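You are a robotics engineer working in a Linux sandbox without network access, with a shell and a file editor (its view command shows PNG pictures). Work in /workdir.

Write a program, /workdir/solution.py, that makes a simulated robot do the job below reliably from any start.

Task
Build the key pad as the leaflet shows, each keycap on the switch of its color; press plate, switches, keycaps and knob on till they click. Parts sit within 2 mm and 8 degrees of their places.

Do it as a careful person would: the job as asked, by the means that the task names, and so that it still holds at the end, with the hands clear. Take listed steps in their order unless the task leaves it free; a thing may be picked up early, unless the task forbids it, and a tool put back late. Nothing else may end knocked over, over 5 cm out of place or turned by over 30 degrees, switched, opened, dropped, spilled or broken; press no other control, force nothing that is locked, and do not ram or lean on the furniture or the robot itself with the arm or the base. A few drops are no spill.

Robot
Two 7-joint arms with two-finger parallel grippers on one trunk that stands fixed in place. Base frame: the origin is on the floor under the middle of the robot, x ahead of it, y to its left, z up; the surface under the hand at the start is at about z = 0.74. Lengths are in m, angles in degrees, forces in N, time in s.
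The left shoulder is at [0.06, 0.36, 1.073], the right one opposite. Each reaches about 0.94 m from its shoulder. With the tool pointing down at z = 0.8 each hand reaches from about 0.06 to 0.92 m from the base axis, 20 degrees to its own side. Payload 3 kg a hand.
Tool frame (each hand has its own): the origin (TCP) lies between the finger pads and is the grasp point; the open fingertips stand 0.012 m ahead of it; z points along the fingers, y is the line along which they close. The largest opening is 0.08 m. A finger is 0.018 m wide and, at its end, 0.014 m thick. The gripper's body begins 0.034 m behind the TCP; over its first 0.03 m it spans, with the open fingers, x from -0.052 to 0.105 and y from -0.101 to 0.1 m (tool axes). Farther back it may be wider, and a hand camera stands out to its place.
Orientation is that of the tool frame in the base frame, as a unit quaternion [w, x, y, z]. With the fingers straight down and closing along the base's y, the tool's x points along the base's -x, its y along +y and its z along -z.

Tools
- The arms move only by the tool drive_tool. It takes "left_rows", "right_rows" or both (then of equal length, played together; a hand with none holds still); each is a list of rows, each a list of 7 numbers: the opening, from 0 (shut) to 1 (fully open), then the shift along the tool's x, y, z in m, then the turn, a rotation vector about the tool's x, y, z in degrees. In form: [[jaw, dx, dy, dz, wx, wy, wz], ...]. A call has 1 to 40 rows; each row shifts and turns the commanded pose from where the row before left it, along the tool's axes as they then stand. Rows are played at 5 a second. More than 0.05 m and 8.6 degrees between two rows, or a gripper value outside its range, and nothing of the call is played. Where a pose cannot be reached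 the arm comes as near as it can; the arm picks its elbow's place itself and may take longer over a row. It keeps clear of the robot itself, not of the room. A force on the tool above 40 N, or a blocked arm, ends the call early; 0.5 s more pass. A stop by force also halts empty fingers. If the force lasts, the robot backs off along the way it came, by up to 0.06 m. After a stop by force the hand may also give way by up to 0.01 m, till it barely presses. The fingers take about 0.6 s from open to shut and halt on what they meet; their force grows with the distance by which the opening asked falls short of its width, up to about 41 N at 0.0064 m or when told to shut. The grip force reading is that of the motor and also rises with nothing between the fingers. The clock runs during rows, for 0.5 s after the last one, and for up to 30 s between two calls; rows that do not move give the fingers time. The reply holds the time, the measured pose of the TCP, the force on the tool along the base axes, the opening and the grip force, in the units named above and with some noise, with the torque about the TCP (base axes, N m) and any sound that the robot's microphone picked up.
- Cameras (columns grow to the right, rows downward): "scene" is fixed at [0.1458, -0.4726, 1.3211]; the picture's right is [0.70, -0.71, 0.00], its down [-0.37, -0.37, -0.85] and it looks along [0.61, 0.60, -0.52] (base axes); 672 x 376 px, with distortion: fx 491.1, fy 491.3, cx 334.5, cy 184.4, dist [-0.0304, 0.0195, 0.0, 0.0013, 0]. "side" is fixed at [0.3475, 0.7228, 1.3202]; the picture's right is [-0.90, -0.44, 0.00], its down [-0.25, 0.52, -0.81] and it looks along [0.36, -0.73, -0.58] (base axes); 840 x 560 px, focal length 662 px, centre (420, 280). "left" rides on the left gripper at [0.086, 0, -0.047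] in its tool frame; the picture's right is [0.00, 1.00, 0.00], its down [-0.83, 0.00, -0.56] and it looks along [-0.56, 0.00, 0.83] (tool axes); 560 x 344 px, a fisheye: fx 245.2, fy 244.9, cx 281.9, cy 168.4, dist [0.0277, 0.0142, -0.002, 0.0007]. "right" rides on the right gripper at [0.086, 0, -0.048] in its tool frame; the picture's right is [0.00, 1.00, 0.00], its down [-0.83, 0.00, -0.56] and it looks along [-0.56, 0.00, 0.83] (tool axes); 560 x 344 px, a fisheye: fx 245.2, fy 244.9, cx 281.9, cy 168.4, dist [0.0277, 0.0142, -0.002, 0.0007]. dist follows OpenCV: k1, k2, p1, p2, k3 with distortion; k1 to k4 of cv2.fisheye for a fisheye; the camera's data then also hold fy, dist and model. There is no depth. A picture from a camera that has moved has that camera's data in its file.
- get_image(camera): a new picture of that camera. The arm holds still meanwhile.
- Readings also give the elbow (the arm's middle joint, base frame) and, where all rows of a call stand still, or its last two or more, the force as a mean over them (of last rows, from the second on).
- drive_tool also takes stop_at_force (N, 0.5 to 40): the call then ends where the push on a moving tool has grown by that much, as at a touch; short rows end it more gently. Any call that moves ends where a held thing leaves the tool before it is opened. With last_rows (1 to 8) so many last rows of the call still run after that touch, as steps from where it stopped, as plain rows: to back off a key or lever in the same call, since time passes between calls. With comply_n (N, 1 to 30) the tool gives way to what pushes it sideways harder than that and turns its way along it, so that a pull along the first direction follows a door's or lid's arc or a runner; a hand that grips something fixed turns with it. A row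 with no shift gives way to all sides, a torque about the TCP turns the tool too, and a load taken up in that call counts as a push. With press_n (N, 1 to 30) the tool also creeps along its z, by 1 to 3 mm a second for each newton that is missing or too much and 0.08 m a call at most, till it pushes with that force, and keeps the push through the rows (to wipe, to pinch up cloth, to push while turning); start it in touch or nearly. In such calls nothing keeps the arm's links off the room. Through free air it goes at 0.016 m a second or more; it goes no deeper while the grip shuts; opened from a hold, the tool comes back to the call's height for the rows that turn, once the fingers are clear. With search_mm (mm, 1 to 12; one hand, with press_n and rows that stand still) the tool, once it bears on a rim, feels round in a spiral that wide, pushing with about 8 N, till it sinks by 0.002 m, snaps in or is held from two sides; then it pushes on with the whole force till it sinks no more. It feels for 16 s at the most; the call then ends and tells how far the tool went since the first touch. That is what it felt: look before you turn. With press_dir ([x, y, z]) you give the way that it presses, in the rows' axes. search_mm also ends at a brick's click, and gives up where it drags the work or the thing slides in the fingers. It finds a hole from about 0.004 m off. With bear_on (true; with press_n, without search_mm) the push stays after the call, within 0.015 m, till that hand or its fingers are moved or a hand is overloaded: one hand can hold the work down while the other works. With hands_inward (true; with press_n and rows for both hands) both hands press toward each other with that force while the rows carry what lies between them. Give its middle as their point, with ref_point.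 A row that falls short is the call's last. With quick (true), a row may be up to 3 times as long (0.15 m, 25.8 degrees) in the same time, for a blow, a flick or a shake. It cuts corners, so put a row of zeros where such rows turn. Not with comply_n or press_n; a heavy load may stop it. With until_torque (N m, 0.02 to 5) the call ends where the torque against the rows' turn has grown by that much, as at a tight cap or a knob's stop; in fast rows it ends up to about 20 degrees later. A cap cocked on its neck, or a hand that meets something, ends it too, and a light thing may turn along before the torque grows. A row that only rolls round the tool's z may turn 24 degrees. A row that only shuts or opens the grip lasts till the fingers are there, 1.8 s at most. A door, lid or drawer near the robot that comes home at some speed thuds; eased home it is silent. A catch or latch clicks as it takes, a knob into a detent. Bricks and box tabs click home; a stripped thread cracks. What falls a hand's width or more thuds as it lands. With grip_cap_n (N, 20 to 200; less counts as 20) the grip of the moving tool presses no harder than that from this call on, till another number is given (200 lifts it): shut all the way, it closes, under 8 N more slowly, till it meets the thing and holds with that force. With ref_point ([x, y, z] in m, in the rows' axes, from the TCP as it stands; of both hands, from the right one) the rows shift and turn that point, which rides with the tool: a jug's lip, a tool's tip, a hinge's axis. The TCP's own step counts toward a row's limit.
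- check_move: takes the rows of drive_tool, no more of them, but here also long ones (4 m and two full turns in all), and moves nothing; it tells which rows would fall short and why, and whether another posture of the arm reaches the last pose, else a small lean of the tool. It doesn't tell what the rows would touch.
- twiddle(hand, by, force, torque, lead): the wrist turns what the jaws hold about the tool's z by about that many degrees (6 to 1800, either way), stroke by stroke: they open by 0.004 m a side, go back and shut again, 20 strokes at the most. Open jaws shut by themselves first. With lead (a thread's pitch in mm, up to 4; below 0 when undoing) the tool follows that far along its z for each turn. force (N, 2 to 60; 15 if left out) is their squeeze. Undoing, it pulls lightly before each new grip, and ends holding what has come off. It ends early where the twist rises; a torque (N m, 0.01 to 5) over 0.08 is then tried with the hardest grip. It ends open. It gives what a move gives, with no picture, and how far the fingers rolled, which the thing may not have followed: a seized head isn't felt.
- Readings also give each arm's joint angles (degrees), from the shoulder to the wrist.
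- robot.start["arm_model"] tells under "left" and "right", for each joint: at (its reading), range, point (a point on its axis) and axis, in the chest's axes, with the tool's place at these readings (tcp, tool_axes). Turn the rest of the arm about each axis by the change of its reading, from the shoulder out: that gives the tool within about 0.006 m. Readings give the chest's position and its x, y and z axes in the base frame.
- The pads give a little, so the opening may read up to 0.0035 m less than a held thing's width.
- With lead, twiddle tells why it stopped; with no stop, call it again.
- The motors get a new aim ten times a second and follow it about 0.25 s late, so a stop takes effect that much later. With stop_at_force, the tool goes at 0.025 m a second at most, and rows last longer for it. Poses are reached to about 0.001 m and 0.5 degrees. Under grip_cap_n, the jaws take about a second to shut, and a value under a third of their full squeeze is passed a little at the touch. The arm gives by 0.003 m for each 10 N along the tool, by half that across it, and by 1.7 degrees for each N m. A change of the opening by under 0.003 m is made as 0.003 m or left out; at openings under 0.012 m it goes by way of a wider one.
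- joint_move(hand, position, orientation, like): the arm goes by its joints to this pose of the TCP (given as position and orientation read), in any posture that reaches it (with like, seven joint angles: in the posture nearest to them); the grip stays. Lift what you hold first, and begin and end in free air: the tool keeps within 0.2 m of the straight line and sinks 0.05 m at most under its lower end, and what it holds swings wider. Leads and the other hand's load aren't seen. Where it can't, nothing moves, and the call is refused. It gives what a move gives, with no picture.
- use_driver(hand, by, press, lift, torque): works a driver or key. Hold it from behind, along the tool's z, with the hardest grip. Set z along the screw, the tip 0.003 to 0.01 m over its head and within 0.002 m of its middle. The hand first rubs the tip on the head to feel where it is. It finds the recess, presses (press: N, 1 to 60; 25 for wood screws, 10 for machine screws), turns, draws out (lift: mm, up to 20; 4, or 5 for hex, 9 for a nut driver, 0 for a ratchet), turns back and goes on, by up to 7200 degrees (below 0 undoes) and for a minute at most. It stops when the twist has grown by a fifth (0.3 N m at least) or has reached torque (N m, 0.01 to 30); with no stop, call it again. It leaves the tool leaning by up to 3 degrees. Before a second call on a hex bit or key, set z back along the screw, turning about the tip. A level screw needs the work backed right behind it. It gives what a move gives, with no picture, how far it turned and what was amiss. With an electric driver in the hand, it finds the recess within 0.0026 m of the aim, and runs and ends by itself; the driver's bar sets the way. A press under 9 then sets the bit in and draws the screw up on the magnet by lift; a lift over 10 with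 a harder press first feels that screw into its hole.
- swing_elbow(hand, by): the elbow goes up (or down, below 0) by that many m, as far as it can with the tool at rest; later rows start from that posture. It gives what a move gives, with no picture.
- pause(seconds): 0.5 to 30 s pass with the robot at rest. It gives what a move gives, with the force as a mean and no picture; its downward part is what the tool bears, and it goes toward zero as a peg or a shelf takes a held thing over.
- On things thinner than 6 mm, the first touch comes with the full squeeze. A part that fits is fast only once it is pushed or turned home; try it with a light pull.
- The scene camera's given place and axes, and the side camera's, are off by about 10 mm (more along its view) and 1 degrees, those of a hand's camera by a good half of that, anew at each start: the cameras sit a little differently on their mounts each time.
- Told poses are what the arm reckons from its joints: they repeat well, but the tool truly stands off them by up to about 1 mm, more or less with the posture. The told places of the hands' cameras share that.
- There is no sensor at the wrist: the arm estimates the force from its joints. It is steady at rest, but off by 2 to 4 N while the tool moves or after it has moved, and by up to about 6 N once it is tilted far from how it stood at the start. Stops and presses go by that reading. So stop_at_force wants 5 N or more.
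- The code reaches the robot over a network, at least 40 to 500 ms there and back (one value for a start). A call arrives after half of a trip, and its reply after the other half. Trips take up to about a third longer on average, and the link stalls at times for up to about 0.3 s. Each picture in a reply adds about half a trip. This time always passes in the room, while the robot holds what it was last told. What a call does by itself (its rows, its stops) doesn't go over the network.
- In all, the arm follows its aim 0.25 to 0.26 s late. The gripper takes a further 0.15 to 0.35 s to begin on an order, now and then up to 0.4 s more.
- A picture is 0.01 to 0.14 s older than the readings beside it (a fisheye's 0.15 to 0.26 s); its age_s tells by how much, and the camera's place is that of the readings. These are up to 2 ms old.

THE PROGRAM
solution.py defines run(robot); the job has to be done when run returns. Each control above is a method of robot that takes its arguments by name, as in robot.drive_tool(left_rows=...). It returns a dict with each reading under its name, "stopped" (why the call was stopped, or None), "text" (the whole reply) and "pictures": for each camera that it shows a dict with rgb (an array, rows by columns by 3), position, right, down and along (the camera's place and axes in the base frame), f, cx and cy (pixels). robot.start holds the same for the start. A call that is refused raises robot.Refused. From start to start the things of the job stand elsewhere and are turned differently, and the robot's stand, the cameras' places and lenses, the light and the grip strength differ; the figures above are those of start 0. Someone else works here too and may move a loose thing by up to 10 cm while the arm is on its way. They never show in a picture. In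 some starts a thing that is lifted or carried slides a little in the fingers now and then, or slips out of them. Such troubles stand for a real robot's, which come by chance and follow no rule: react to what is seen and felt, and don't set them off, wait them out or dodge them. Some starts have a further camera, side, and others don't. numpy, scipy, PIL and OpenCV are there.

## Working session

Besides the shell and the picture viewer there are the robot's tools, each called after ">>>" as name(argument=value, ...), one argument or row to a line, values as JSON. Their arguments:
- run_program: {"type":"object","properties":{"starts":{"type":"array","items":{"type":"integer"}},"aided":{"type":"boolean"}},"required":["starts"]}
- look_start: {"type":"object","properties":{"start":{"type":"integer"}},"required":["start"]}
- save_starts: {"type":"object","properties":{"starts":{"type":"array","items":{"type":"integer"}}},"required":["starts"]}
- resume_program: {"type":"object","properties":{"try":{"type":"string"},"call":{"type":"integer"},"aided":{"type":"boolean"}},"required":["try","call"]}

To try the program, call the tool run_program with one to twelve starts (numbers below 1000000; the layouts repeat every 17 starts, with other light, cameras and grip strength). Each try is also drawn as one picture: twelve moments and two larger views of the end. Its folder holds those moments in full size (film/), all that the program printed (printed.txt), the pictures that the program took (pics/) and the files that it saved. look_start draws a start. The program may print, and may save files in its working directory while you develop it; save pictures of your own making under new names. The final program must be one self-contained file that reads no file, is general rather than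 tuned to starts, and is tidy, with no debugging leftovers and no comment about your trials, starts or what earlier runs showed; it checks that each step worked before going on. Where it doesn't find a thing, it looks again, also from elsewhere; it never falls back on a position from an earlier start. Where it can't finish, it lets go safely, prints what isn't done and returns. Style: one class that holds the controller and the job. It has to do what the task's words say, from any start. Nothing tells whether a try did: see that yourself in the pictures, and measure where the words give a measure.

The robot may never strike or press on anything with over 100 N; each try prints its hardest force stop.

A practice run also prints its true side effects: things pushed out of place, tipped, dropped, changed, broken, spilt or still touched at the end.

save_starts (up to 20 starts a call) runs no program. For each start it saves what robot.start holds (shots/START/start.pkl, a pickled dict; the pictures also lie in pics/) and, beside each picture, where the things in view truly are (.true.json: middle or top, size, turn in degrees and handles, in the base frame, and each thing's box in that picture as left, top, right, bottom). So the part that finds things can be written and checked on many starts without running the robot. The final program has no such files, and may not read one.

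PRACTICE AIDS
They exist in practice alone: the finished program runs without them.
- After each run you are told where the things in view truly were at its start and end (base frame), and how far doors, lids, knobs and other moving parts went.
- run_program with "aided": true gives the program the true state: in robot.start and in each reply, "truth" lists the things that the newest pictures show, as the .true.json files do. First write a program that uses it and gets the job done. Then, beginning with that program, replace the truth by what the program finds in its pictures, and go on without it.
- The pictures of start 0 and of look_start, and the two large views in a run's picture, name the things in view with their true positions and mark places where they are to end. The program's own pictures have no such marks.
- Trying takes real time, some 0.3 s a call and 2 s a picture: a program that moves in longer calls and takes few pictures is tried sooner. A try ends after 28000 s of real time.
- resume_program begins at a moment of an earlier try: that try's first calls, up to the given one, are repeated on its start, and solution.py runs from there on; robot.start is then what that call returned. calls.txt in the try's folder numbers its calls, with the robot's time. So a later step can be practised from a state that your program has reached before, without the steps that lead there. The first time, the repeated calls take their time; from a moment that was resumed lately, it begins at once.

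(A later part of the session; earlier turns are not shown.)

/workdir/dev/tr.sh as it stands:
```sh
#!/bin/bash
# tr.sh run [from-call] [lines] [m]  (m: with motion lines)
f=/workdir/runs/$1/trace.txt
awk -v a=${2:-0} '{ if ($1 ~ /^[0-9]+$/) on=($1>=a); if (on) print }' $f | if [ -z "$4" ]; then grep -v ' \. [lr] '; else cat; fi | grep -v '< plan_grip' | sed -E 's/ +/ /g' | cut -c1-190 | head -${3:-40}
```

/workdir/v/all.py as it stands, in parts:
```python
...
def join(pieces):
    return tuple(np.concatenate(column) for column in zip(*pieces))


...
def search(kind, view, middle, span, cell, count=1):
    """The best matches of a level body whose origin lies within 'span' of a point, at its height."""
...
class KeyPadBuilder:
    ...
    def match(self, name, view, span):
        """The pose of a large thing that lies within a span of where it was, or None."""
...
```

View /workdir/runs/049_start16/film.png

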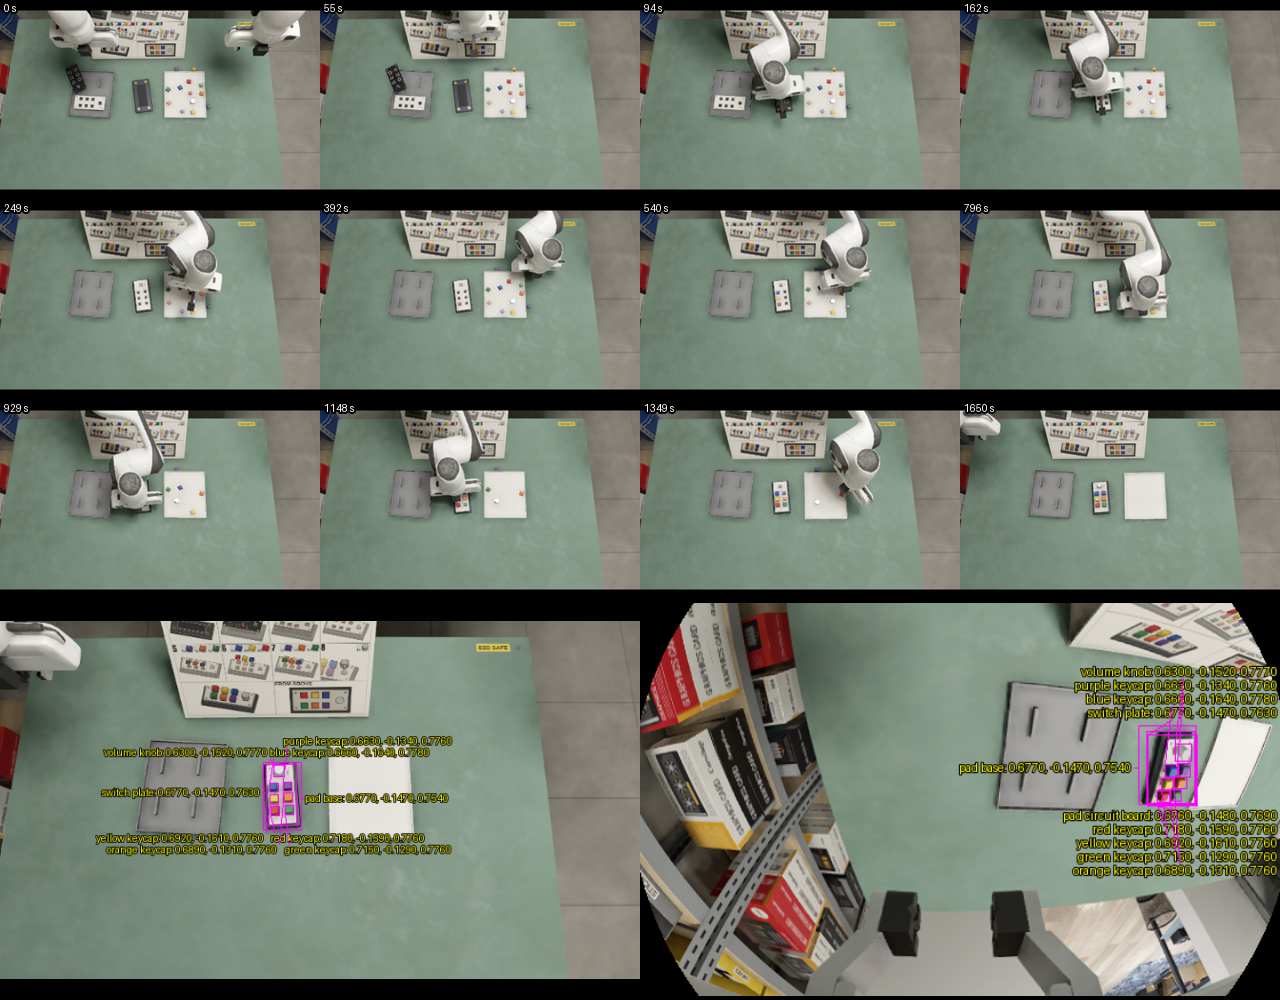

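```bash
cd /workdir && dev/tr.sh 049_start16 565 26 m | cut -c1-130; echo; dev/tr.sh 049_start16 238 36 m | cut -c1-150
```

```text
 565 93 1172 . r 0 [ 663.4 -161.4 788.6] F [-0. 0.3 0.7] w16.9 
 566 93 1174 . r 1 [ 663.4 -161.3 788.5] F [-1.2 -0.2 3.7] w16.9 
 567 93 1175 . r 1 [ 664. -161.2 788.4] F [-3. -0.7 7.8] w16.9 
 568 93 1176 . r 1 [ 663.9 -161.2 788.2] F [-2.2 -1.1 11. ] w16.9 
 569 93 1178 . r 1 [ 663.3 -161.1 787.1] F [-1.7 -1.2 12.7] w16.9 ['heard: snap'] 
 570 93 1179 . r 2 [ 663.3 -161. 787.4] F [-0.1 0.4 -0. ] w16.9 
 570 93 1179 < push True (0.0s)
 571 93 1180 . r 0 [ 663.3 -161. 787.3] F [-0. 0.4 -0.7] w19.8 
 572 93 1183 . r 5 [ 664.1 -161.2 815. ] F [ 1.6 -0.1 -1. ] w19.8 
 572 93 1183 > take [green keycap]
 572 93 1183 > inspect [green keycap, 69.51]
 573 93 1186 . r 12 [699. 3.8 829.1] F [ 0.5 -0.4 -0.1] w35.9 
 574 93 1188 . r 2 [699.1 3.1 799.3] F [ 1.2 -0.2 0.2] w35.9 
 576 94 1190 . r 4 [611. 10. 799.6] F [0.7 0.1 1.2] w35.9 
 577 95 1190 < track left tray True <tray [660.54 44.25 738.66] y0.0 t0.2 s0.94> (0.0s)
 577 95 1190 < scan 
 <green keycap [640.68 -29.27 743.02] y52.0 t0.0 s0.93> true [-0.68 1.27 0.98] t0
 <knob [692.98 7.42 743.11] y31.8 t0.0 s0.94> true [0.02 1.58 0.89] t0 (3.5s)
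 577 95 1190 < inspect (3.5s)
 577 95 1190 < is_seated green keycap False (0.0s)
 577 95 1190 > shove [green keycap]
 577 95 1190 < plan_shove [right, <tool [617.21 -34.26 761.52] y-168.0 t180.0 s0.00>, [15.65 3.32 0. ]] (0.1s)
 578 95 1198 . r 11 [618. -34.3 816.1] F [ 0.9 0.2 -0. ] w0.0 
 579 95 1200 . r 2 [616.6 -34. 786.7] F [1.6 0.2 0.5] w0.0 
 580 95 1202 . r 4 [617.3 -34.3 772.1] F [ 0.8 -0.1 0.7] w0.0 
 581 95 1204 . r 8 [618.2 -33.5 761.4] F [-0.1 -0.5 1.7] w0.0 stopped in row 9 (right hand): the force on the tool changed

 238 46 502 . r 15 [ 656. -159.2 813.8] F [1.2 1.4 0.2] w12.5 
 239 47 502 < check_hold [<blue switch [ 0.14 -2.17 18.13] y178.8 t178.7 s0.00>, 0.8889] <blue switch [-1.97 -0. 19.1 ] y-180.0 t179.9 s0.00> true [-3
 239 47 502 < track plate True <plate [ 669.86 -143.25 764.14] y-172.6 t0.2 s0.96> (0.0s)
 239 47 502 < line_up <tool [ 656.95 -160.09 778.16] y-172.6 t179.8 s0.00> (0.2s)
 239 47 502 > feel_in [<tool [ 656.95 -160.09 778.16] y-172.6 t179.8 s0.00>, 0.0075, 0.0029]
 240 47 504 . r 6 [ 657.1 -160.3 785.2] F [ 0.3 -0.1 0.2] w12.5 
 241 47 506 . r 4 [ 657.5 -160.2 783.9] F [0.4 1.2 0.9] w12.5 stopped in row 5 (right hand): the force on the tool changed
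 242 47 509 . r 11 [ 656.8 -160.1 783. ] F [-1.3 0.4 0.3] w12.5 
 243 47 510 . r 3 [ 656.7 -159.5 780.2] F [1. 0.8 0. ] w12.5 stopped in row 4 (right hand): the force on the tool changed
 243 47 510 < feel_in True (0.0s)
 243 47 510 > push [<tool [ 656.95 -160.09 778.16] y-172.6 t179.8 s0.00>]
 244 47 512 . r 0 [ 656.7 -159.4 780.2] F [1. 0.7 0.2] w12.5 
 245 47 513 . r 1 [ 656.8 -159.4 780.2] F [-0.4 0.2 3.9] w12.5 
 246 47 514 . r 1 [ 656.8 -159.3 780.1] F [-2.6 -0.6 8.2] w12.5 
 247 47 515 . r 1 [ 656.8 -159.3 780. ] F [-1.8 -0.8 11.4] w12.5 
 248 47 517 . r 1 [ 656.7 -159.1 779.9] F [-1.1 -1.1 14.7] w12.5 
 249 47 518 . r 1 [ 656.7 -159.1 779.9] F [-0.7 -1.7 17.7] w12.5 
 250 47 520 . r 1 [ 657. -159. 780.1] F [-2.1 -0.6 22.3] w12.5 ['heard: snap'] 
 251 47 521 . r 4 [ 656.9 -159.2 780.4] F [-0.2 0.9 0.2] w12.5 ['heard: pop'] 
 251 47 521 < push True (0.0s)
 252 47 523 . r 0 [ 656.9 -159.1 780.3] F [-0.2 0.9 -0.1] w15.4 
 253 47 525 . r 5 [ 656.3 -159.4 808. ] F [ 0.3 -0.6 -1.3] w15.4 
 253 47 525 > take [green switch]
 253 47 525 > inspect [green switch, 13.02]
 254 47 528 . r 8 [681.1 83.4 800.4] F [0.4 0.2 0. ] w36.5 
 256 48 530 . r 4 [637.7 160.2 800.6] F [ 0.7 -0.3 0. ] w36.5 
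 257 49 530 < track left tray True <tray [660.05 44.03 738.99] y0.0 t0.4 s0.99> (0.0s)
 257 49 530 < scan 
 <red keycap [603.41 63.79 742.99] y-4.7 t0.0 s0.85> true [-0.41 1.21 1.01] t0
 <orange keycap [658.08 117.71 742.96] y72.6 t0.0 s0.90> true [-0.08 1.29 1.04] t0
 <green switch [622.33 115.86 742.9 ] y14.0 t0.0 s0.60> true [-0.33 1.14 1.1 ] t0 (5.2s)
 257 49 530 < inspect (5.3s)
 257 49 530 > pick [green switch, <grip right sq1 c1.4 o23.6 [622.33 115.86 762. ] y14 l0>, [<>, <>]]
 258 49 538 . r 3 [622.1 115.5 793.7] F [ 0.9 0.4 -0.5] w23.5 
 260 50 540 . r 5 [622.8 115.9 773.9] F [0.4 0.4 1.1] w23.5 
 261 50 543 . r 12 [622.9 115.7 761.4] F [0.9 0. 1. ] w23.5 stopped in row 11 (right hand): the force on the tool change
```

```bash
cd /workdir && grep -ho "heard: [a-z ,]*" runs/0[345]*/trace.txt | sort | uniq -c; grep -n -B3 -A3 "pop" runs/0[345]*/trace.txt | sed -E 's/ +/ /g' | cut -c1-150 | head -60
```

```text
     11 heard: pop
    214 heard: snap
      3 heard: snap, snap
      4 heard: thud
      1 heard: thud, thud
runs/033_start2/trace.txt-734- 439 98 1069 < line_up <tool [663.07 142.39 786.65] y149.8 t179.7 s0.00> (0.2s)
runs/033_start2/trace.txt-735- 439 98 1069 > feel_in [<tool [663.07 142.39 786.65] y149.8 t179.7 s0.00>, <>, False]
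runs/033_start2/trace.txt-736- 440 98 1072 . l 6 [662.5 142.7 793.2] F [ 0.3 -0.6 1.4] w17.0 
runs/033_start2/trace.txt:737: 441 98 1074 . l 4 [663.1 142.2 789.2] F [0.5 0.7 1.9] w17.0 ['heard: pop'] stopped in row 5 (left hand): the force on t
runs/033_start2/trace.txt-738- 441 98 1074 > push [<tool [663.07 142.39 786.65] y149.8 t179.7 s0.00>]
runs/033_start2/trace.txt-739- 442 98 1075 . l 0 [663.1 142.2 789.3] F [0.1 0.8 2. ] w17.0 
runs/033_start2/trace.txt-740- 443 98 1077 . l 1 [663.4 142.1 788.6] F [ 2.1 -1. 4.3] w17.0 
--
runs/037_start0/trace.txt-1054- 671 118 1467 . l 2 [680. 139.9 817.8] F [-1.5 -0.2 2.4] w25.8 
runs/037_start0/trace.txt-1055- 673 119 1469 . l 5 [680.5 139.8 797.6] F [-0.5 -1. 2.7] w25.8 
runs/037_start0/trace.txt-1056- 674 119 1472 . l 7 [680.6 140. 785.4] F [-0.2 -1.4 3. ] w25.8 
runs/037_start0/trace.txt:1057: 675 119 1474 . l 0 [680.8 139.7 785.7] F [-0.1 -0.2 3.8] w17.1 ['heard: pop'] 
runs/037_start0/trace.txt-1058- 676 119 1476 . l 5 [680. 139.9 809.5] F [-1.5 -0.7 0.3] w17.1 
runs/037_start0/trace.txt-1059- 677 119 1477 . l 0 [680. 139.9 809.5] F [-1.5 -0.8 0.4] w16.8 
runs/037_start0/trace.txt-1060- 677 119 1477 < pick None <green keycap [ 0.27 -0. 14.15] y-180.0 t179.9 s0.00> (0.1s)
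--
runs/038_start0/trace.txt-245- 159 40 342 . l 1 [694.7 107.8 779. ] F [-3.8 -1.2 22.2] w12.6 ['heard: snap'] 
runs/038_start0/trace.txt-246- 160 40 344 . l 4 [694.9 107.8 779.1] F [-3.2 -3.1 1.6] w12.6 
runs/038_start0/trace.txt-247- 160 40 344 < push True (0.0s)
runs/038_start0/trace.txt:248: 161 40 346 . l 0 [695.5 108.5 779. ] F [-0.6 -1.8 1.7] w15.6 ['heard: pop'] 
runs/038_start0/trace.txt-249- 162 40 348 . l 5 [696.1 108.9 807.4] F [-0.1 -2. 1.1] w15.6 ['heard: snap'] 
runs/038_start0/trace.txt-250- 162 40 348 > take [green switch]
runs/038_start0/trace.txt-251- 162 40 348 < plan_grip green switch <grip left sq1 c2.5 o23.6 [650.89 -32.3 763.08] y5 l0> (0.1s)
--
runs/038_start0/trace.txt-284- 183 44 390 . l 6 [679.7 135.3 786.5] F [ 0.3 -0.8 1.4] w12.6 
runs/038_start0/trace.txt-285- 184 44 391 . l 1 [679.7 133.7 786.5] F [ 1.2 -0.6 1.3] w12.6 
runs/038_start0/trace.txt-286- 185 44 392 . l 1 [680.4 134.5 786.4] F [ 0.7 -0.9 1.1] w12.6 
runs/038_start0/trace.txt:287: 186 44 394 . l 4 [680. 134.7 784. ] F [ 0. -1.4 0.8] w12.6 ['heard: pop'] stopped in row 5 (left hand): the force on th
runs/038_start0/trace.txt-288- 187 44 397 . l 11 [680.5 134.2 784. ] F [ 0.1 -0.3 2.7] w12.6 
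runs/038_start0/trace.txt-289- 188 44 398 . l 3 [680.1 134.4 783.9] F [0. 0.3 0.7] w12.6 stopped in row 4 (left hand): the force on the tool changed 
runs/038_start0/trace.txt-290- 189 44 402 . l 11 [680.7 134.1 783.9] F [1.3 0.3 3. ] w12.6 
--
runs/038_start0/trace.txt-306- 203 44 429 . l 1 [680.5 133. 780. ] F [-0.8 0.8 18.5] w12.6 
runs/038_start0/trace.txt-307- 204 44 430 . l 1 [680.2 132.9 780. ] F [ 1.1 1. 21. ] w12.6 
runs/038_start0/trace.txt-308- 205 44 432 . l 1 [680.5 133. 779.9] F [-1.3 1.7 25.3] w12.6 ['heard: snap'] 
runs/038_start0/trace.txt:309: 206 44 433 . l 4 [680.7 132.9 780.3] F [-2.1 -1.1 3. ] w12.6 ['heard: pop'] 
runs/038_start0/trace.txt-310- 206 44 433 < push True (0.0s)
runs/038_start0/trace.txt-311- 207 44 435 . l 0 [681.1 133.3 779.9] F [-0.8 -0. 1.5] w15.6 
runs/038_start0/trace.txt-312- 208 44 437 . l 5 [680.6 132.8 808.1] F [ 0.4 -0.4 -0.3] w15.6 
--
runs/038_start12/trace.txt-616- 457 88 856 . r 1 [ 739.1 -107.8 795.5] F [-0.3 -0. -1.5] w16.8 
runs/038_start12/trace.txt-617- 458 88 858 . r 1 [ 739.2 -107.6 792. ] F [-0.5 -0.1 -0.7] w16.8 
runs/038_start12/trace.txt-618- 459 88 859 . r 1 [ 737.7 -108.1 792.3] F [-0.4 0.6 -0.8] w16.8 
runs/038_start12/trace.txt:619: 460 88 861 . r 5 [ 738.3 -107.5 788.5] F [0.4 1.5 5.7] w16.8 ['heard: pop'] stopped in row 7 (right hand): the force o
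runs/038_start12/trace.txt-620- 461 88 862 . r 3 [ 738.8 -107.4 788.3] F [-0.4 -1. 0.8] w16.8 stopped in row 4 (right hand): the force on the tool cha
runs/038_start12/trace.txt-621- 463 89 864 . r 1 [ 738.5 -107.5 794.8] F [-0.4 0.9 -0.7] w16.8 
runs/038_start12/trace.txt-622- 464 89 866 . r 2 [ 738.7 -109.1 803.5] F [ 0.5 -0.1 -1.9] w16.8 
--
runs/038_start12/trace.txt-685- 540 102 965 . r 3 [ 738.3 -105. 788.9] F [0.2 0. 0.7] w16.8 stopped in row 4 (right hand): the force on the tool chang
runs/038_start12/trace.txt-686- 542 103 966 . r 1 [ 738.1 -105.3 795.5] F [ 0.7 0.1 -0. ] w16.8 
runs/038_start12/trace.txt-687- 543 103 968 . r 1 [ 737.1 -104.9 791.4] F [ 0.2 -0.2 -0.4] w16.8 
runs/038_start12/trace.txt:688: 544 103 970 . r 5 [ 737.8 -105.1 786.8] F [-0.1 1.1 5. ] w16.8 ['heard: pop'] 
runs/038_start12/trace.txt-689- 546 104 971 . r 1 [ 737.2 -105.9 789.7] F [-0.4 0. -1. ] w16.8 
runs/038_start12/trace.txt-690- 547 104 973 . r 2 [ 738.2 -106.4 803.7] F [-0.4 0.3 0. ] w16.8 
runs/038_start12/trace.txt-691- 548 104 975 . r 3 [ 737.5 -108.6 791.9] F [ 0.7 0.7 -0.6] w16.8 
--
runs/049_start16/trace.txt-330- 209 43 444 . r 4 [ 685.4 -155.6 784.2] F [-0.3 -0.1 0.2] w12.5 stopped in row 4 (right hand): the force on the tool ch
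runs/049_start16/trace.txt-331- 210 43 447 . r 11 [ 685.8 -155.7 784.2] F [ 0. -1.3 3.2] w12.5 
runs/049_start16/trace.txt-332- 211 43 448 . r 4 [ 685.3 -155.7 784.2] F [ 0.1 -1.2 0.6] w12.5 stopped in row 4 (right hand): the force on the tool ch
runs/049_start16/trace.txt:333: 212 43 453 . r 19 [ 685.1 -155.6 783.7] F [-0.8 0.6 1.3] w12.5 ['heard: pop'] 
```

```bash
cd /workdir && python3 - <<'E'
import re,glob
def nums(s): return [float(x) for x in re.findall(r'-?\d+\.?\d*',s)]
for f in sorted(glob.glob('runs/04[19]_*/trace.txt')):
    L=open(f).read().split('\n');out=[];name=''
    for i,l in enumerate(L):
        m=re.search(r'> (?:pick|press) \[<?([a-z ]+)',l)
        if m: name=m[1].split();name=name[0][0]+name[-1][0]
        if 'snap' in l:
            z=lambda l:nums(l[l.index('['):])[2]
            F=lambda l:nums(l[l.index('F ['):])[2]
            p=[x for x in L[max(0,i-3):i] if ' . ' in x][-1];n=[x for x in L[i+1:i+4] if ' . ' in x][0]
            out.append('%s:%.1f/%.1f(%.0f)'%(name,z(l)-z(p),z(n)-z(p),F(n)))
    print(f[5:16],' '.join(out))
E
```

```text
041_start2/ 
041_start4/ pp:-0.9/-0.8(5) rs:-1.0/-1.0(3) ys:-1.1/-1.2(3) bs:-0.8/-0.7(1) gs:-1.1/-1.1(3) os:-0.8/-0.8(1) ps:-0.7/-0.6(1) rk:-1.0/-0.9(0) yk:-0.9/-0.8(1) bk:-1.1/-1.1(3) gk:-0.7/-0.5(6) ok:-1.2/-1.1(5) pk:-1.1/-0.9(5) kk:-1.1/-0.9(1)
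041_start6/ pp:-0.9/-0.8(4) rs:-1.0/-0.9(0) ys:-1.2/-1.1(8) bs:-0.8/-0.8(2) gs:-1.1/-1.1(1) os:-0.9/-0.9(3) ps:-1.1/-1.1(3) rk:-0.8/-0.7(3)
041_start7/ pp:-1.0/-0.9(2) rs:-1.0/-0.9(1) ys:-0.9/-0.8(-2) bs:-1.3/-1.3(2) gs:-1.0/-0.9(-0) os:-1.2/-1.3(2) ps:-1.0/-1.0(1) rk:-1.0/-1.0(6) yk:-0.6/-0.5(1) bk:-1.1/-1.1(0) gk:-0.9/-0.8(5) ok:-1.0/-0.9(4) pk:-1.0/-0.8(2) kk:-1.3/-1.1(2)
049_start11 pp:-1.1/-1.0(3) rs:-1.0/-1.0(-0) ys:-1.0/-1.0(-0) bs:-1.3/-1.2(2) gs:-1.0/-1.0(-1) os:-1.2/-1.2(1) ps:-1.1/-1.0(-0) rk:-0.9/-0.9(-0) yk:-1.0/-0.9(2) bk:-1.0/-0.9(-0) gk:-0.8/-0.5(-0)
049_start13 pp:-0.9/-0.8(3) rs:-1.1/-1.1(1) ys:-0.9/-0.8(2) bs:-0.8/-0.9(2) gs:-1.0/-1.0(2) os:-1.2/-1.2(5) ps:-0.8/-0.8(1) rk:-1.1/-1.1(2) yk:-1.0/-1.1(2) bk:-0.7/-0.7(1) gk:-1.2/-1.0(8) ok:-0.8/-0.5(4)
049_start15 pp:-1.0/-0.9(3) rs:-1.1/-1.0(2) ys:-0.9/-0.9(1) bs:-1.2/-1.1(4) gs:-0.8/-0.8(3) os:-0.9/-0.9(4) ps:-1.0/-0.9(3) rk:-1.0/-0.9(6) yk:-0.9/-0.8(4) bk:-0.9/-0.9(4) gk:-1.2/-0.9(5) ok:-0.9/-0.6(2) pk:-1.1/-0.9(1) kk:-1.1/-0.8(2)
049_start16 pp:-0.9/-0.8(4) rs:-1.0/-1.0(1) ys:-0.9/-0.9(2) bs:0.2/0.5(0) gs:-0.8/-0.7(1) os:-1.1/-1.0(1) ps:-0.7/-0.6(-0) rk:-1.0/-1.1(4) yk:-1.1/-1.2(3) bk:-1.1/-0.8(-0) gk:-0.8/-0.6(3) ok:-1.2/-1.1(4) pk:-1.1/-1.0(5) kk:-0.8/-0.8(1)
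049_start17 pp:-1.0/-0.8(1) rs:-1.0/-1.0(-1) ys:-1.0/-0.9(-0) bs:-0.8/-0.8(-1) gs:-1.1/-1.0(2) os:-0.8/-0.8(0) ps:-0.8/-0.7(-1) rk:-1.2/-1.2(3) yk:-1.2/-1.2(-1) bk:-1.0/-1.0(-1) gk:-1.0/-0.8(3) ok:-0.7/-0.4(2) pk:-1.2/-1.0(5) kk:-0.8/-0.7(-0)
049_start8/ 
```

```bash
cd /workdir && grep -n "pop" runs/0[345]*/trace.txt | sed -E 's/ +/ /g' | cut -c1-150; grep -n 'snap, snap' runs/0*/trace.txt | sed -E 's/ +/ /g' | cut -c1-150; dev/tr.sh 049_start16 180 62 m | cut -c1-150; dev/tr.sh 038_start0 150 14 m | cut -c1-150
```

```text
runs/033_start2/trace.txt:737: 441 98 1074 . l 4 [663.1 142.2 789.2] F [0.5 0.7 1.9] w17.0 ['heard: pop'] stopped in row 5 (left hand): the force on t
runs/037_start0/trace.txt:1057: 675 119 1474 . l 0 [680.8 139.7 785.7] F [-0.1 -0.2 3.8] w17.1 ['heard: pop'] 
runs/038_start0/trace.txt:248: 161 40 346 . l 0 [695.5 108.5 779. ] F [-0.6 -1.8 1.7] w15.6 ['heard: pop'] 
runs/038_start0/trace.txt:287: 186 44 394 . l 4 [680. 134.7 784. ] F [ 0. -1.4 0.8] w12.6 ['heard: pop'] stopped in row 5 (left hand): the force on th
runs/038_start0/trace.txt:309: 206 44 433 . l 4 [680.7 132.9 780.3] F [-2.1 -1.1 3. ] w12.6 ['heard: pop'] 
runs/038_start12/trace.txt:619: 460 88 861 . r 5 [ 738.3 -107.5 788.5] F [0.4 1.5 5.7] w16.8 ['heard: pop'] stopped in row 7 (right hand): the force o
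runs/038_start12/trace.txt:688: 544 103 970 . r 5 [ 737.8 -105.1 786.8] F [-0.1 1.1 5. ] w16.8 ['heard: pop'] 
runs/049_start16/trace.txt:333: 212 43 453 . r 19 [ 685.1 -155.6 783.7] F [-0.8 0.6 1.3] w12.5 ['heard: pop'] 
runs/049_start16/trace.txt:392: 251 47 521 . r 4 [ 656.9 -159.2 780.4] F [-0.2 0.9 0.2] w12.5 ['heard: pop'] 
runs/049_start16/trace.txt:441: 281 51 576 . r 0 [ 708.5 -122.4 778.6] F [0.5 0.3 1. ] w15.6 ['heard: pop'] 
runs/049_start16/trace.txt:495: 318 55 649 . r 0 [ 682.6 -127.8 778. ] F [-0.2 0.2 -0.3] w15.4 ['heard: pop'] 
runs/049_start16/trace.txt:438: 279 51 573 . r 1 [ 708.4 -122. 778.7] F [-0.7 -1.2 17.8] w12.5 ['heard: snap, snap'] 
runs/049_start16/trace.txt:492: 316 55 646 . r 1 [ 682.5 -127.8 778. ] F [-0.8 1. 20.5] w12.5 ['heard: snap, snap'] 
runs/049_start16/trace.txt:654: 419 76 881 . r 1 [ 656.6 -131. 779.1] F [-1.6 0.3 16.6] w12.5 ['heard: snap, snap'] 
 180 39 380 . r 3 [542.5 103.6 753.4] F [ 1. -0.3 1.3] w24.0 stopped in row 4 (right hand): the force on the tool changed
 181 39 382 . r 1 [542.5 103.6 755.4] F [ 0.8 -0.5 -0.1] w24.0 
 182 39 384 . r 0 [542.4 103.6 755.4] F [ 0.7 -0.6 -0.1] w14.5 
 183 39 386 . r 5 [542.3 103.6 779.3] F [ 1.3 -0.3 -1. ] w14.5 
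 184 39 387 . r 0 [542.3 103.6 779.4] F [ 1.3 -0.4 -1. ] w14.3 
 184 39 387 < pick None <yellow switch [-3.87 0. 15.04] y180.0 t172.0 s0.00> (0.2s)
 184 39 387 > set_down []
 184 39 387 < plan_drop <tool [550.26 169.93 755.04] y-177.6 t172.0 s0.00> (1.1s)
 185 39 392 . r 11 [550.5 169.9 766. ] F [ 0.4 -0. 0.2] w14.3 
 186 39 394 . r 6 [550.8 170.2 755.6] F [-0.6 0.8 1.7] w14.3 
 187 39 396 . r 0 [550.9 170.3 754.6] F [0.7 0.2 0.7] w25.3 
 188 39 398 . r 5 [550.5 169.8 782.5] F [ 1.5 -0.4 -2. ] w25.3 
 188 39 398 > take [yellow switch]
 188 39 398 > inspect [yellow switch, 92.42]
 189 39 402 . r 16 [584.8 211. 828. ] F [-0. -0.4 0.2] w36.3 
 190 39 404 . r 2 [585.6 211.3 798.1] F [ 1. -0. -0.] w36.3 
 192 40 406 . r 4 [511.7 193.5 798.2] F [ 0.6 -0.8 0.2] w36.3 
 193 41 406 < track left tray True <tray [660.32 44.05 739.64] y0.0 t0.4 s0.94> (0.0s)
 193 41 406 < scan 
 <yellow switch [552.49 168.79 739.41] y2.0 t0.0 s0.81> true [-0.49 1.21 0.59] t0 (2.9s)
 193 41 406 < inspect (3.0s)
 193 41 406 > pick [yellow switch, <grip right sq1 c0.0 o23.6 [552.49 168.79 758.51] y92 l0>, [<>, <>]]
 194 41 411 . r 3 [552. 168.7 790.7] F [ 0.5 0.4 -0.6] w23.1 
 196 42 414 . r 5 [552.5 168.7 770.6] F [ 0.3 0.5 -0.2] w23.1 
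 197 42 417 . r 12 [553.2 168.9 752.3] F [-0.7 0.9 0.3] w23.1 stopped in row 13 (right hand): the force on the tool change
 198 42 418 . r 3 [553.3 168.9 752.3] F [-1.2 -1.5 7.8] w23.1 stopped in row 5 (right hand): the force on the tool changed
 199 42 420 . r 2 [552.3 168.7 759.3] F [ 0.9 0.2 -0.9] w23.1 
 200 42 422 . r 0 [552.4 168.7 759.3] F [ 0.5 0.8 -1. ] w13.0 
 201 42 424 . r 5 [552.5 168.9 783.5] F [ 0.5 0.1 -1. ] w13.0 
 202 42 426 . r 0 [552.5 168.9 783.4] F [ 0.5 0.1 -1. ] w12.5 
 202 42 426 < pick None <yellow switch [-0.15 -0. 19.3 ] y-90.0 t179.8 s0.00> (0.1s)
 202 42 426 > insert []
 202 42 426 > line_up []
 203 42 433 . r 29 [ 683.8 -155.2 842.6] F [ 0.4 0.8 -0.2] w12.5 
 204 42 435 . r 4 [ 683.5 -155.7 812.9] F [ 0.8 -0.2 0.8] w12.5 
 205 43 435 < check_hold [<yellow switch [ 1.79 -2.2 17.96] y-91.5 t179.0 s0.00>, 0.8421] <yellow switch [-0.15 -0. 19.3 ] y-90.0 t179.8 s0.00> true [
 205 43 435 < track plate True <plate [ 669.26 -142.24 764.04] y-172.0 t0.3 s0.99> (0.0s)
 205 43 435 < line_up <tool [ 684.14 -155.22 778.39] y-172.0 t179.6 s0.00> (0.2s)
 205 43 435 > feel_in [<tool [ 684.14 -155.22 778.39] y-172.0 t179.6 s0.00>, 0.0075, 0.0029]
 206 43 438 . r 6 [ 684.7 -154.9 786. ] F [0.3 0.1 0.1] w12.5 
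 207 43 439 . r 5 [ 685.1 -154.7 784.2] F [1.3 0.2 1.6] w12.5 stopped in row 4 (right hand): the force on the tool changed
 208 43 442 . r 11 [ 685.6 -155.4 784.2] F [0.3 0.1 1.7] w12.5 
 209 43 444 . r 4 [ 685.4 -155.6 784.2] F [-0.3 -0.1 0.2] w12.5 stopped in row 4 (right hand): the force on the tool changed
 210 43 447 . r 11 [ 685.8 -155.7 784.2] F [ 0. -1.3 3.2] w12.5 
 211 43 448 . r 4 [ 685.3 -155.7 784.2] F [ 0.1 -1.2 0.6] w12.5 stopped in row 4 (right hand): the force on the tool changed
 212 43 453 . r 19 [ 685.1 -155.6 783.7] F [-0.8 0.6 1.3] w12.5 ['heard: pop'] 
 213 43 454 . r 3 [ 684.7 -155.2 780.6] F [-2.1 -0.2 5.8] w12.5 
 214 43 456 . r 1 [ 684.7 -155.2 780.7] F [-0.5 0.4 2.7] w12.5 
 214 43 456 < feel_in True (0.0s)
 214 43 456 > push [<tool [ 684.14 -155.22 778.39] y-172.0 t179.6 s0.00>]
 215 43 457 . r 0 [ 684.7 -155.2 780.7] F [-0.4 0.4 2.7] w12.5 
 216 43 458 . r 1 [ 684.7 -155.2 780.5] F [-2.1 -0.2 6.1] w12.5 
 217 43 460 . r 1 [ 684.8 -155.1 780.4] F [-3.1 -0.6 8.2] w12.5 
 218 43 461 . r 1 [ 684.7 -155.1 780.1] F [-1.9 -0.7 11.1] w12.5 
 219 43 462 . r 1 [ 684.6 -155.4 779.2] F [-4.9 -3.1 14.8] w12.5 ['heard: snap'] 
 220 43 463 . r 2 [ 684.7 -155.4 779.2] F [-0.7 -1. 2.2] w12.5 
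 220 43 463 < push True (0.0s)
 221 43 465 . r 0 [ 684.8 -155.4 779.2] F [ 0.2 -0.7 0.8] w15.4 
 222 43 467 . r 5 [ 684.5 -155.7 807. ] F [ 0.5 0.7 -1.2] w15.4 
 222 43 467 > take [blue switch]
 222 43 467 > inspect [blue switch, 36.26]
 223 43 470 . r 6 [767.8 -30.6 801. ] F [-0.2 0.5 -0. ] w36.5 
 150 40 331 . l 2 [694.1 107.4 780.8] F [-2.5 -0.2 5.7] w12.6 
 151 40 332 . l 1 [694.1 107.5 780.8] F [-0.9 -0.9 2.1] w12.6 
 151 40 332 < feel_in True (0.0s)
 151 40 332 > push [<tool [693.99 108.19 779.15] y27.9 t179.8 s0.00>]
 152 40 333 . l 0 [694.1 107.5 780.8] F [-0.9 -0.9 2.1] w12.6 
 153 40 335 . l 1 [694.2 107.5 780.8] F [-2.6 -0.3 5.6] w12.6 
 154 40 336 . l 1 [694.2 107.5 780.8] F [-3.6 0.2 7.9] w12.6 
 155 40 337 . l 1 [694.2 107.5 780.7] F [-2.6 0.4 12.2] w12.6 
 156 40 338 . l 1 [694.2 107.5 780.6] F [-3.4 1.1 14.5] w12.6 
 157 40 340 . l 1 [694.2 107.5 780.6] F [-3. 0.3 17.5] w12.6 
 158 40 341 . l 1 [694.2 107.5 780.5] F [-2.4 -0.5 20.5] w12.6 
 159 40 342 . l 1 [694.7 107.8 779. ] F [-3.8 -1.2 22.2] w12.6 ['heard: snap'] 
 160 40 344 . l 4 [694.9 107.8 779.1] F [-3.2 -3.1 1.6] w12.6 
 160 40 344 < push True (0.0s)
```

```bash
cd /workdir && python3 - <<'E'
import re,glob
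def nums(s): return [float(x) for x in re.findall(r'-?\d+\.?\d*',s)]
for f in sorted(glob.glob('runs/04[19]_*/trace.txt')):
    L=open(f).read().split('\n');name=''
    for i,l in enumerate(L):
        if '< pick' in l: name=re.search(r'<([a-z ]+) \[',l[l.index('< pick')+3:]).group(1)
        if '< check_hold' in l: v=re.findall(r'\[([-\d. ]+)\]',l);th=[round(a-b,1) for a,b in zip(nums(v[-1]),nums(v[-2]))]
        if '< track plate' in l: pl=nums(l[l.index('<plate'):])
        if '> feel_in' in l and re.search('(green|orange|purple) keycap',name):
            a=nums(l[l.index('<tool'):]);z=a[2];ref=a[-1]*1e3+1.5;j=i+1
            while 'feel_in' not in L[j]: last=nums(L[j][L[j].index('['):]);j+=1
            out='';
            for k in range(j,min(j+40,len(L))):
                if re.match(r'\s+<'+name,L[k]) and not out: out='t'+L[k].split(' t')[-1].split()[0]+' true z %.1f'%(nums(L[k])[2]+nums(L[k][L[k].index('true'):])[2])
                if '< track plate' in L[k] and out: q=nums(L[k][L[k].index('<plate'):]);out+=' pad moved %.1f %.1f yaw %.1f'%(q[0]-pl[0],q[1]-pl[1],q[3]-pl[3])
                if '< is_seated' in L[k]: out+=' '+L[k].split()[-2];break
            print(f[5:16],l[:4],name[:6],th,'ref %.1f end %.1f drop %.1f'%(ref,last[2]-z,ref-last[2]+z),'n',j-i,L[j].split()[-2],'|',out)
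E
```

```text
041_start4/  533 green  [-0.7, -1.0, 2.1] ref 5.4 end 3.9 drop 1.5 n 7 True | t0 true z 773.0 pad moved -0.3 1.0 yaw -1.0 True
041_start4/  581 orange [-0.7, -1.5, 2.2] ref 4.6 end 3.1 drop 1.5 n 10 True | t0 true z 773.0 pad moved 0.6 2.5 yaw -1.3 True
041_start4/  631 purple [-1.3, -1.9, 1.9] ref 5.0 end 3.8 drop 1.2 n 13 False | t0 true z 773.0
041_start4/  652 purple [-1.2, -1.8, 2.1] ref 5.4 end 3.8 drop 1.6 n 9 True | t0 true z 773.0 pad moved 1.6 0.9 yaw 0.7 True
041_start7/  626 green  [1.2, -0.8, 1.6] ref 5.3 end 3.0 drop 2.3 n 6 True | t0 true z 773.0 pad moved 0.7 1.4 yaw -0.7 True
041_start7/  741 orange [0.3, -0.8, 1.9] ref 5.3 end 3.4 drop 1.9 n 4 True | t0 true z 773.0 pad moved -0.3 0.8 yaw -0.6 True
041_start7/  789 purple [1.1, -0.8, 2.1] ref 6.1 end 4.5 drop 1.6 n 6 True | t0 true z 773.0 pad moved 1.3 1.8 yaw 0.8 True
049_start11  802 green  [0.1, -1.0, 2.8] ref 5.0 end 2.8 drop 2.2 n 6 True | t0 true z 773.0 pad moved -1.4 -1.3 yaw -1.2 True
049_start13  685 green  [-0.1, -0.2, 0.8] ref 4.1 end 2.3 drop 1.7 n 8 True | t0 true z 773.0 pad moved 0.0 1.0 yaw -0.3 True
049_start13  797 orange [0.7, -1.1, 0.6] ref 4.6 end 3.1 drop 1.5 n 6 True | t0 true z 773.0 pad moved 0.6 1.5 yaw -0.2 True
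049_start13  848 purple [-0.5, -0.7, 0.7] ref 4.5 end 2.8 drop 1.7 n 6 True | t40 true z 765.0 pad moved 3.1 3.5 yaw 2.2 False
049_start15  749 green  [-0.6, -0.9, 0.8] ref 3.6 end 1.9 drop 1.7 n 6 True | t0 true z 773.0 pad moved 0.5 0.5 yaw -0.6 True
049_start15  820 orange [-0.3, -0.4, 1.0] ref 3.4 end 1.8 drop 1.6 n 6 True | t136 true z 764.0 pad moved -0.5 0.1 yaw 0.3 False
049_start15  968 orange [0.1, -0.3, 0.8] ref 3.2 end 1.6 drop 1.6 n 8 True | t46 true z 765.0 pad moved 1.9 -0.3 yaw -0.6 False
049_start15 1031 orange [-1.2, -0.9, 0.4] ref 3.4 end 2.0 drop 1.4 n 10 True | t0 true z 773.0 pad moved -0.2 0.1 yaw 0.2 True
049_start15 1092 purple [-0.1, -0.5, 0.6] ref 3.0 end 1.2 drop 1.8 n 6 True | t0 true z 773.0 pad moved 0.5 -1.5 yaw 0.3 True
049_start16  622 green  [-1.6, 1.7, 1.8] ref 5.1 end 3.3 drop 1.8 n 6 True | t0 true z 773.0 pad moved 0.5 -1.7 yaw -1.1 True
049_start16  682 orange [-0.3, 1.7, 1.7] ref 4.9 end 2.7 drop 2.1 n 6 True | t0 true z 773.0 pad moved 0.3 -1.0 yaw -0.4 True
049_start16  757 purple [-0.9, 1.1, 1.5] ref 4.2 end 2.7 drop 1.5 n 5 True | t0 true z 773.0 pad moved 0.5 -1.0 yaw 0.0 True
049_start17  717 green  [1.2, 0.7, 1.3] ref 4.2 end 2.6 drop 1.6 n 5 True | t52 true z 765.0 pad moved 2.5 -2.5 yaw -2.3 False
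049_start17  761 green  [1.0, 1.1, 1.5] ref 4.8 end 3.1 drop 1.7 n 6 True | t40 true z 765.0 pad moved 2.3 -2.8 yaw -2.2 False
049_start17  810 green  [0.8, 0.5, 1.7] ref 4.3 end 2.4 drop 1.9 n 9 True | t0 true z 773.0 pad moved 1.2 -2.0 yaw -0.7 True
049_start17  858 orange [2.1, 0.5, 1.3] ref 4.2 end 2.8 drop 1.4 n 8 True | t0 true z 773.0 pad moved 1.5 -2.1 yaw -0.2 True
049_start17  934 purple [1.5, 0.5, 1.5] ref 4.4 end 2.9 drop 1.5 n 10 True | t46 true z 765.0 pad moved 1.5 -3.5 yaw 1.4 False
049_start17 1079 purple [1.0, 0.9, 1.3] ref 3.9 end 2.1 drop 1.8 n 6 True | t0 true z 740.0 False
049_start17 1138 purple [0.7, 1.0, 3.6] ref 5.9 end 9.2 drop -3.3 n 13 False | 
049_start17 1156 purple [0.5, 1.2, 34.6] ref 9.9 end 9.7 drop 0.3 n 13 False | t0 true z 773.0
```

```bash
cd /workdir && cat dev/mkres.py dev/x32.py dev/x40.py dev/ed.py; dev/tr.sh 049_start17 695 30 m | cut -c1-150; cat dev/x31.py | head -50
```

```text
"""mkres.py run picture-index|c<call> script.py : builds solution.py that restores the logged state; prints the call to resume from"""
import sys,pickle,base64,subprocess,zlib
run,k,script=sys.argv[1:4]
import glob
L=[e for f in sorted(glob.glob(f'/workdir/runs/{run}/log*.pkl')) for e in pickle.load(open(f,'rb'))['log']]
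e=[x for x in L if x['call']<=int(k[1:])][-1] if k[0]=='c' else L[int(k)]
st={a:e.get(a) for a in 'things held pad colours todo arms builder arm'.split()}
open('/workdir/v/state.py','w').write('''
STATE=%r
def restore(robot):
    import base64,zlib
    e=pickle.loads(zlib.decompress(base64.b64decode(STATE)));s=Logged(robot)
    s.things=e['things'];s.pad=e['pad'];s.colours=e['colours'];s.todo=e['todo']
    for a in s.arms:
        a.mount[:],a.level,a.jaw=e['arms'][a.name]
        if a.name==e['builder']: s.builder=a
        else: s.helper=a
    for a in s.arms:
        s.arm=a;s.look()
    s.arm=[a for a in s.arms if a.name==e['arm']][0];s.arm.held=e['held']
    return s
def run(robot):
    s=restore(robot)
    try: script(s)
    except Exception: traceback.print_exc(limit=-3)
    finally: s.save();print('calls',s.robot.n,'todo',s.todo[:2])
'''%base64.b64encode(zlib.compress(pickle.dumps(st))).decode())
subprocess.run(['/workdir/mk.sh','/workdir/v/state.py',script]);print('call',e['call'],'t',e['t'],e['tag'])
def script(s):
    s.cap=260;name=s.todo[0]
    while name in s.todo and s.spent[name]<PATIENCE:
        s.spent[name]+=1;s.attempt(s.advance,s.todo[0])
def tr(s):
    s.look();T=s.truth
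    b,p,a=(T[k] for k in('board','plate','base'))
    return 'board-base %s plate t%d'%((np.array(b['centre'])-a['centre'])*1e3,p['tilt'])
def run(robot):
    s=Logged(robot);s.arm=s.arms[1];s.arm.jaw=0;R=s.tool().R;X=rot('z',-33.6)[:,0]
    def rep(tag):
        t=tr(s);print(tag,'%.1f'%(s.tool().p[2]*1e3),s.force(),s.clicks,t,(s.readings['stopped'] or '')[:20]);return 't0' not in t
    for x,step in((0,1),(0,1),(-26,2),(-26,2),(-26,8),(22,2),(22,2),(0,2),(0,2)):
        s.go(body('tool',np.array([670.53,-169.26,780])*MM+X*x*MM,R))
        for k in range(8//step+(step==1)): s.shift(-step*MM*UP)
        if rep((x,step)): return
        s.shift(9*MM*UP,step=2*MM)
def sub(f,a,b):
    f={'a':'src/a_geom.py','b':'src/b_search.py','c':'src/c_parts.py','d':'src/d_space.py','e':'src/e_move.py','f':'src/f_look.py','g':'src/g_grasp.py','h':'src/h_job.py','L':'dev/logged.py'}.get(f,f)
    f='/workdir/'+f;s=open(f).read();assert s.count(a)==1,(f,a,s.count(a));open(f,'w').write(s.replace(a,b))
def between(f,a,b,new):
    f={'a':'src/a_geom.py','b':'src/b_search.py','c':'src/c_parts.py','d':'src/d_space.py','e':'src/e_move.py','f':'src/f_look.py','g':'src/g_grasp.py','h':'src/h_job.py','L':'dev/logged.py'}.get(f,f)
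    f='/workdir/'+f;s=open(f).read();i=s.index(a);j=s.index(b,i+1) if b else len(s);open(f,'w').write(s[:i]+new+s[j:])
 695 125 1477 . l 2 [ 602.7 -151.6 798.8] F [ 0.5 1.2 -1.1] w35.8 
 697 126 1480 . l 4 [ 656.7 -149.1 798.9] F [ 1. 1.3 -0.9] w35.8 
 698 127 1480 < track right tray True <tray [691.26 -95.12 739.47] y0.2 t0.0 s0.98> (0.0s)
 698 127 1480 < scan 
 <orange keycap [ 648.55 -166.37 743.42] y14.3 t0.0 s0.94> true [-0.55 0.37 0.58] t0
 <green keycap [ 663.49 -123.45 743.49] y67.1 t0.0 s0.97> true [-0.49 0.45 0.51] t0
 <purple keycap [ 723.57 -124.39 743.47] y55.1 t0.0 s0.99> true [-0.57 0.39 0.53] t0
 <knob [ 617.35 -126.52 744.01] y27.2 t0.0 s0.87> true [-0.35 0.52 -0.01] t0 (3.3s)
 698 127 1480 < inspect (3.3s)
 698 127 1480 < is_seated green keycap False (0.0s)
 698 127 1480 > pick [green keycap, <grip left sq1 c2.1 o26.0 [ 663.49 -123.45 757.89] y-113 l0>, [<>, <>]]
 699 127 1486 . l 4 [ 663.6 -123.4 790.1] F [-0.6 1. -1.9] w25.8 
 701 128 1488 . l 5 [ 663.6 -123.2 769.5] F [ 0.7 1.2 -1.3] w25.8 
 702 128 1491 . l 9 [ 663.3 -123.5 756.3] F [1.1 1.3 0.7] w25.8 stopped in row 10 (left hand): the force on the tool changed
 703 128 1492 . l 3 [ 663.3 -123.4 756.3] F [-2.2 4. 8. ] w25.8 stopped in row 5 (left hand): the force on the tool changed 
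 704 128 1494 . l 1 [ 663.5 -123.2 758.3] F [1.2 2.3 0.5] w25.8 
 705 128 1496 . l 0 [ 663.5 -123.2 758.3] F [ 0.8 2.7 -0.5] w17.1 
 706 128 1498 . l 5 [ 663.3 -123.4 782. ] F [-0.7 1.3 -1.1] w17.1 
 707 128 1499 . l 0 [ 663.3 -123.4 782. ] F [-0.5 0.9 -0.9] w16.8 
 707 128 1499 < pick None <green keycap [-0.23 -0. 14.3 ] y-0.0 t180.0 s0.00> (0.1s)
 707 128 1499 > insert []
 707 128 1499 > line_up []
 708 128 1505 . l 24 [683. 130.9 849.9] F [-1.2 1.4 -2.8] w16.8 
 709 128 1507 . l 4 [683. 130.9 820.5] F [ 0.8 -0.2 -1.6] w16.8 
 710 129 1507 < check_hold [<green keycap [-0.1 -0.32 14.98] y-1.1 t179.3 s0.00>, 0.725] <green keycap [-0.23 -0. 14.3 ] y-0.0 t180.0 s0.00> true [ 0.
 710 129 1507 < track plate True <plate [656.78 98.13 764.88] y-152.8 t0.1 s0.88> (0.1s)
 710 129 1507 < line_up <tool [683.41 131.23 785.52] y-152.8 t170.9 s0.00> (0.2s)
 711 129 1510 . l 6 [678.7 129.7 795.3] F [ 1.6 1. -1.4] w16.8 
 712 129 1511 . l 1 [680.3 128.7 795.8] F [ 2.6 1.7 -1.1] w16.8 
 713 129 1512 . l 1 [678.9 128.3 795.7] F [ 2.6 1.4 -1. ] w16.8 
def gather(s,tag):
    s.say('#',tag);p=heart(s.things['knob']);s.arm.jaw=.45;yaw=heading(p-s.arm.shoulder)
    for sw in (0,-s.arm.side*70):
        for at in ((50,45,50),(25,-40,50)): s.tag=tag;s.view(p,at,yaw+sw)
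    for at,sw in (((10,50,130),0),((10,-50,130),0),((10,0,130),-90*s.arm.side)): s.view(p+[.03,.02,0],at,yaw+sw)
    T=s.truth['knob'];print(tag,len(s.log),T['centre'],T['tilt'],T['yaw'],'axis',s.things['knob'].R[:,2]);return T
def flip(s):
    k=s.things['knob'];h=heart(k);k.R=k.R@rot('x',180);k.p=h-k.R[:,2]*HEART['knob']
def regrasp(s):
    g=s.plan_grip('knob',[s.arm]);k=s.things['knob'];s.pick('knob',g,[]);s.arm.held.chances=0;s.set_down()
def run(robot):
    s=Logged(robot)
    try:
        s.survey();s.prepare();s.read_leaflet();s.orient();s.todo=['knob']
        s.hunt('knob');g=s.plan_grip('knob',s.arms)
        if not g.square:
            s.take('knob');s.set_down()
        s.use(s.builder);s.inspect('knob',heading(s.things['knob'].p-s.arm.shoulder))
        flip(s);regrasp(s)
        for tag in ('lying','over'):
            s.view(heart(s.things['knob']),(25,-40,80));T=s.truth['knob'];k=s.things['knob'];a=k.R[:,2].copy()
            if tag=='lying': k.R=rot('z',heading(a))@rot('y',90)
            else: k.R=np.eye(3)
            k.p=np.array(T['centre'])-[0,0,.001]-k.R[:,2]*HEART['knob']
            gather(s,tag)
            if tag=='lying':
                V=[s.view(heart(k),at) for at in ((50,45,50),(25,-40,50))];fit([k],V,(2,2,2,3,3,10),(),(6,4,3,2));show(k)
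                regrasp(s)
    except Exception: traceback.print_exc(limit=-3)
    finally: s.save();print('calls',s.robot.n,'t',s.readings['t'])
```

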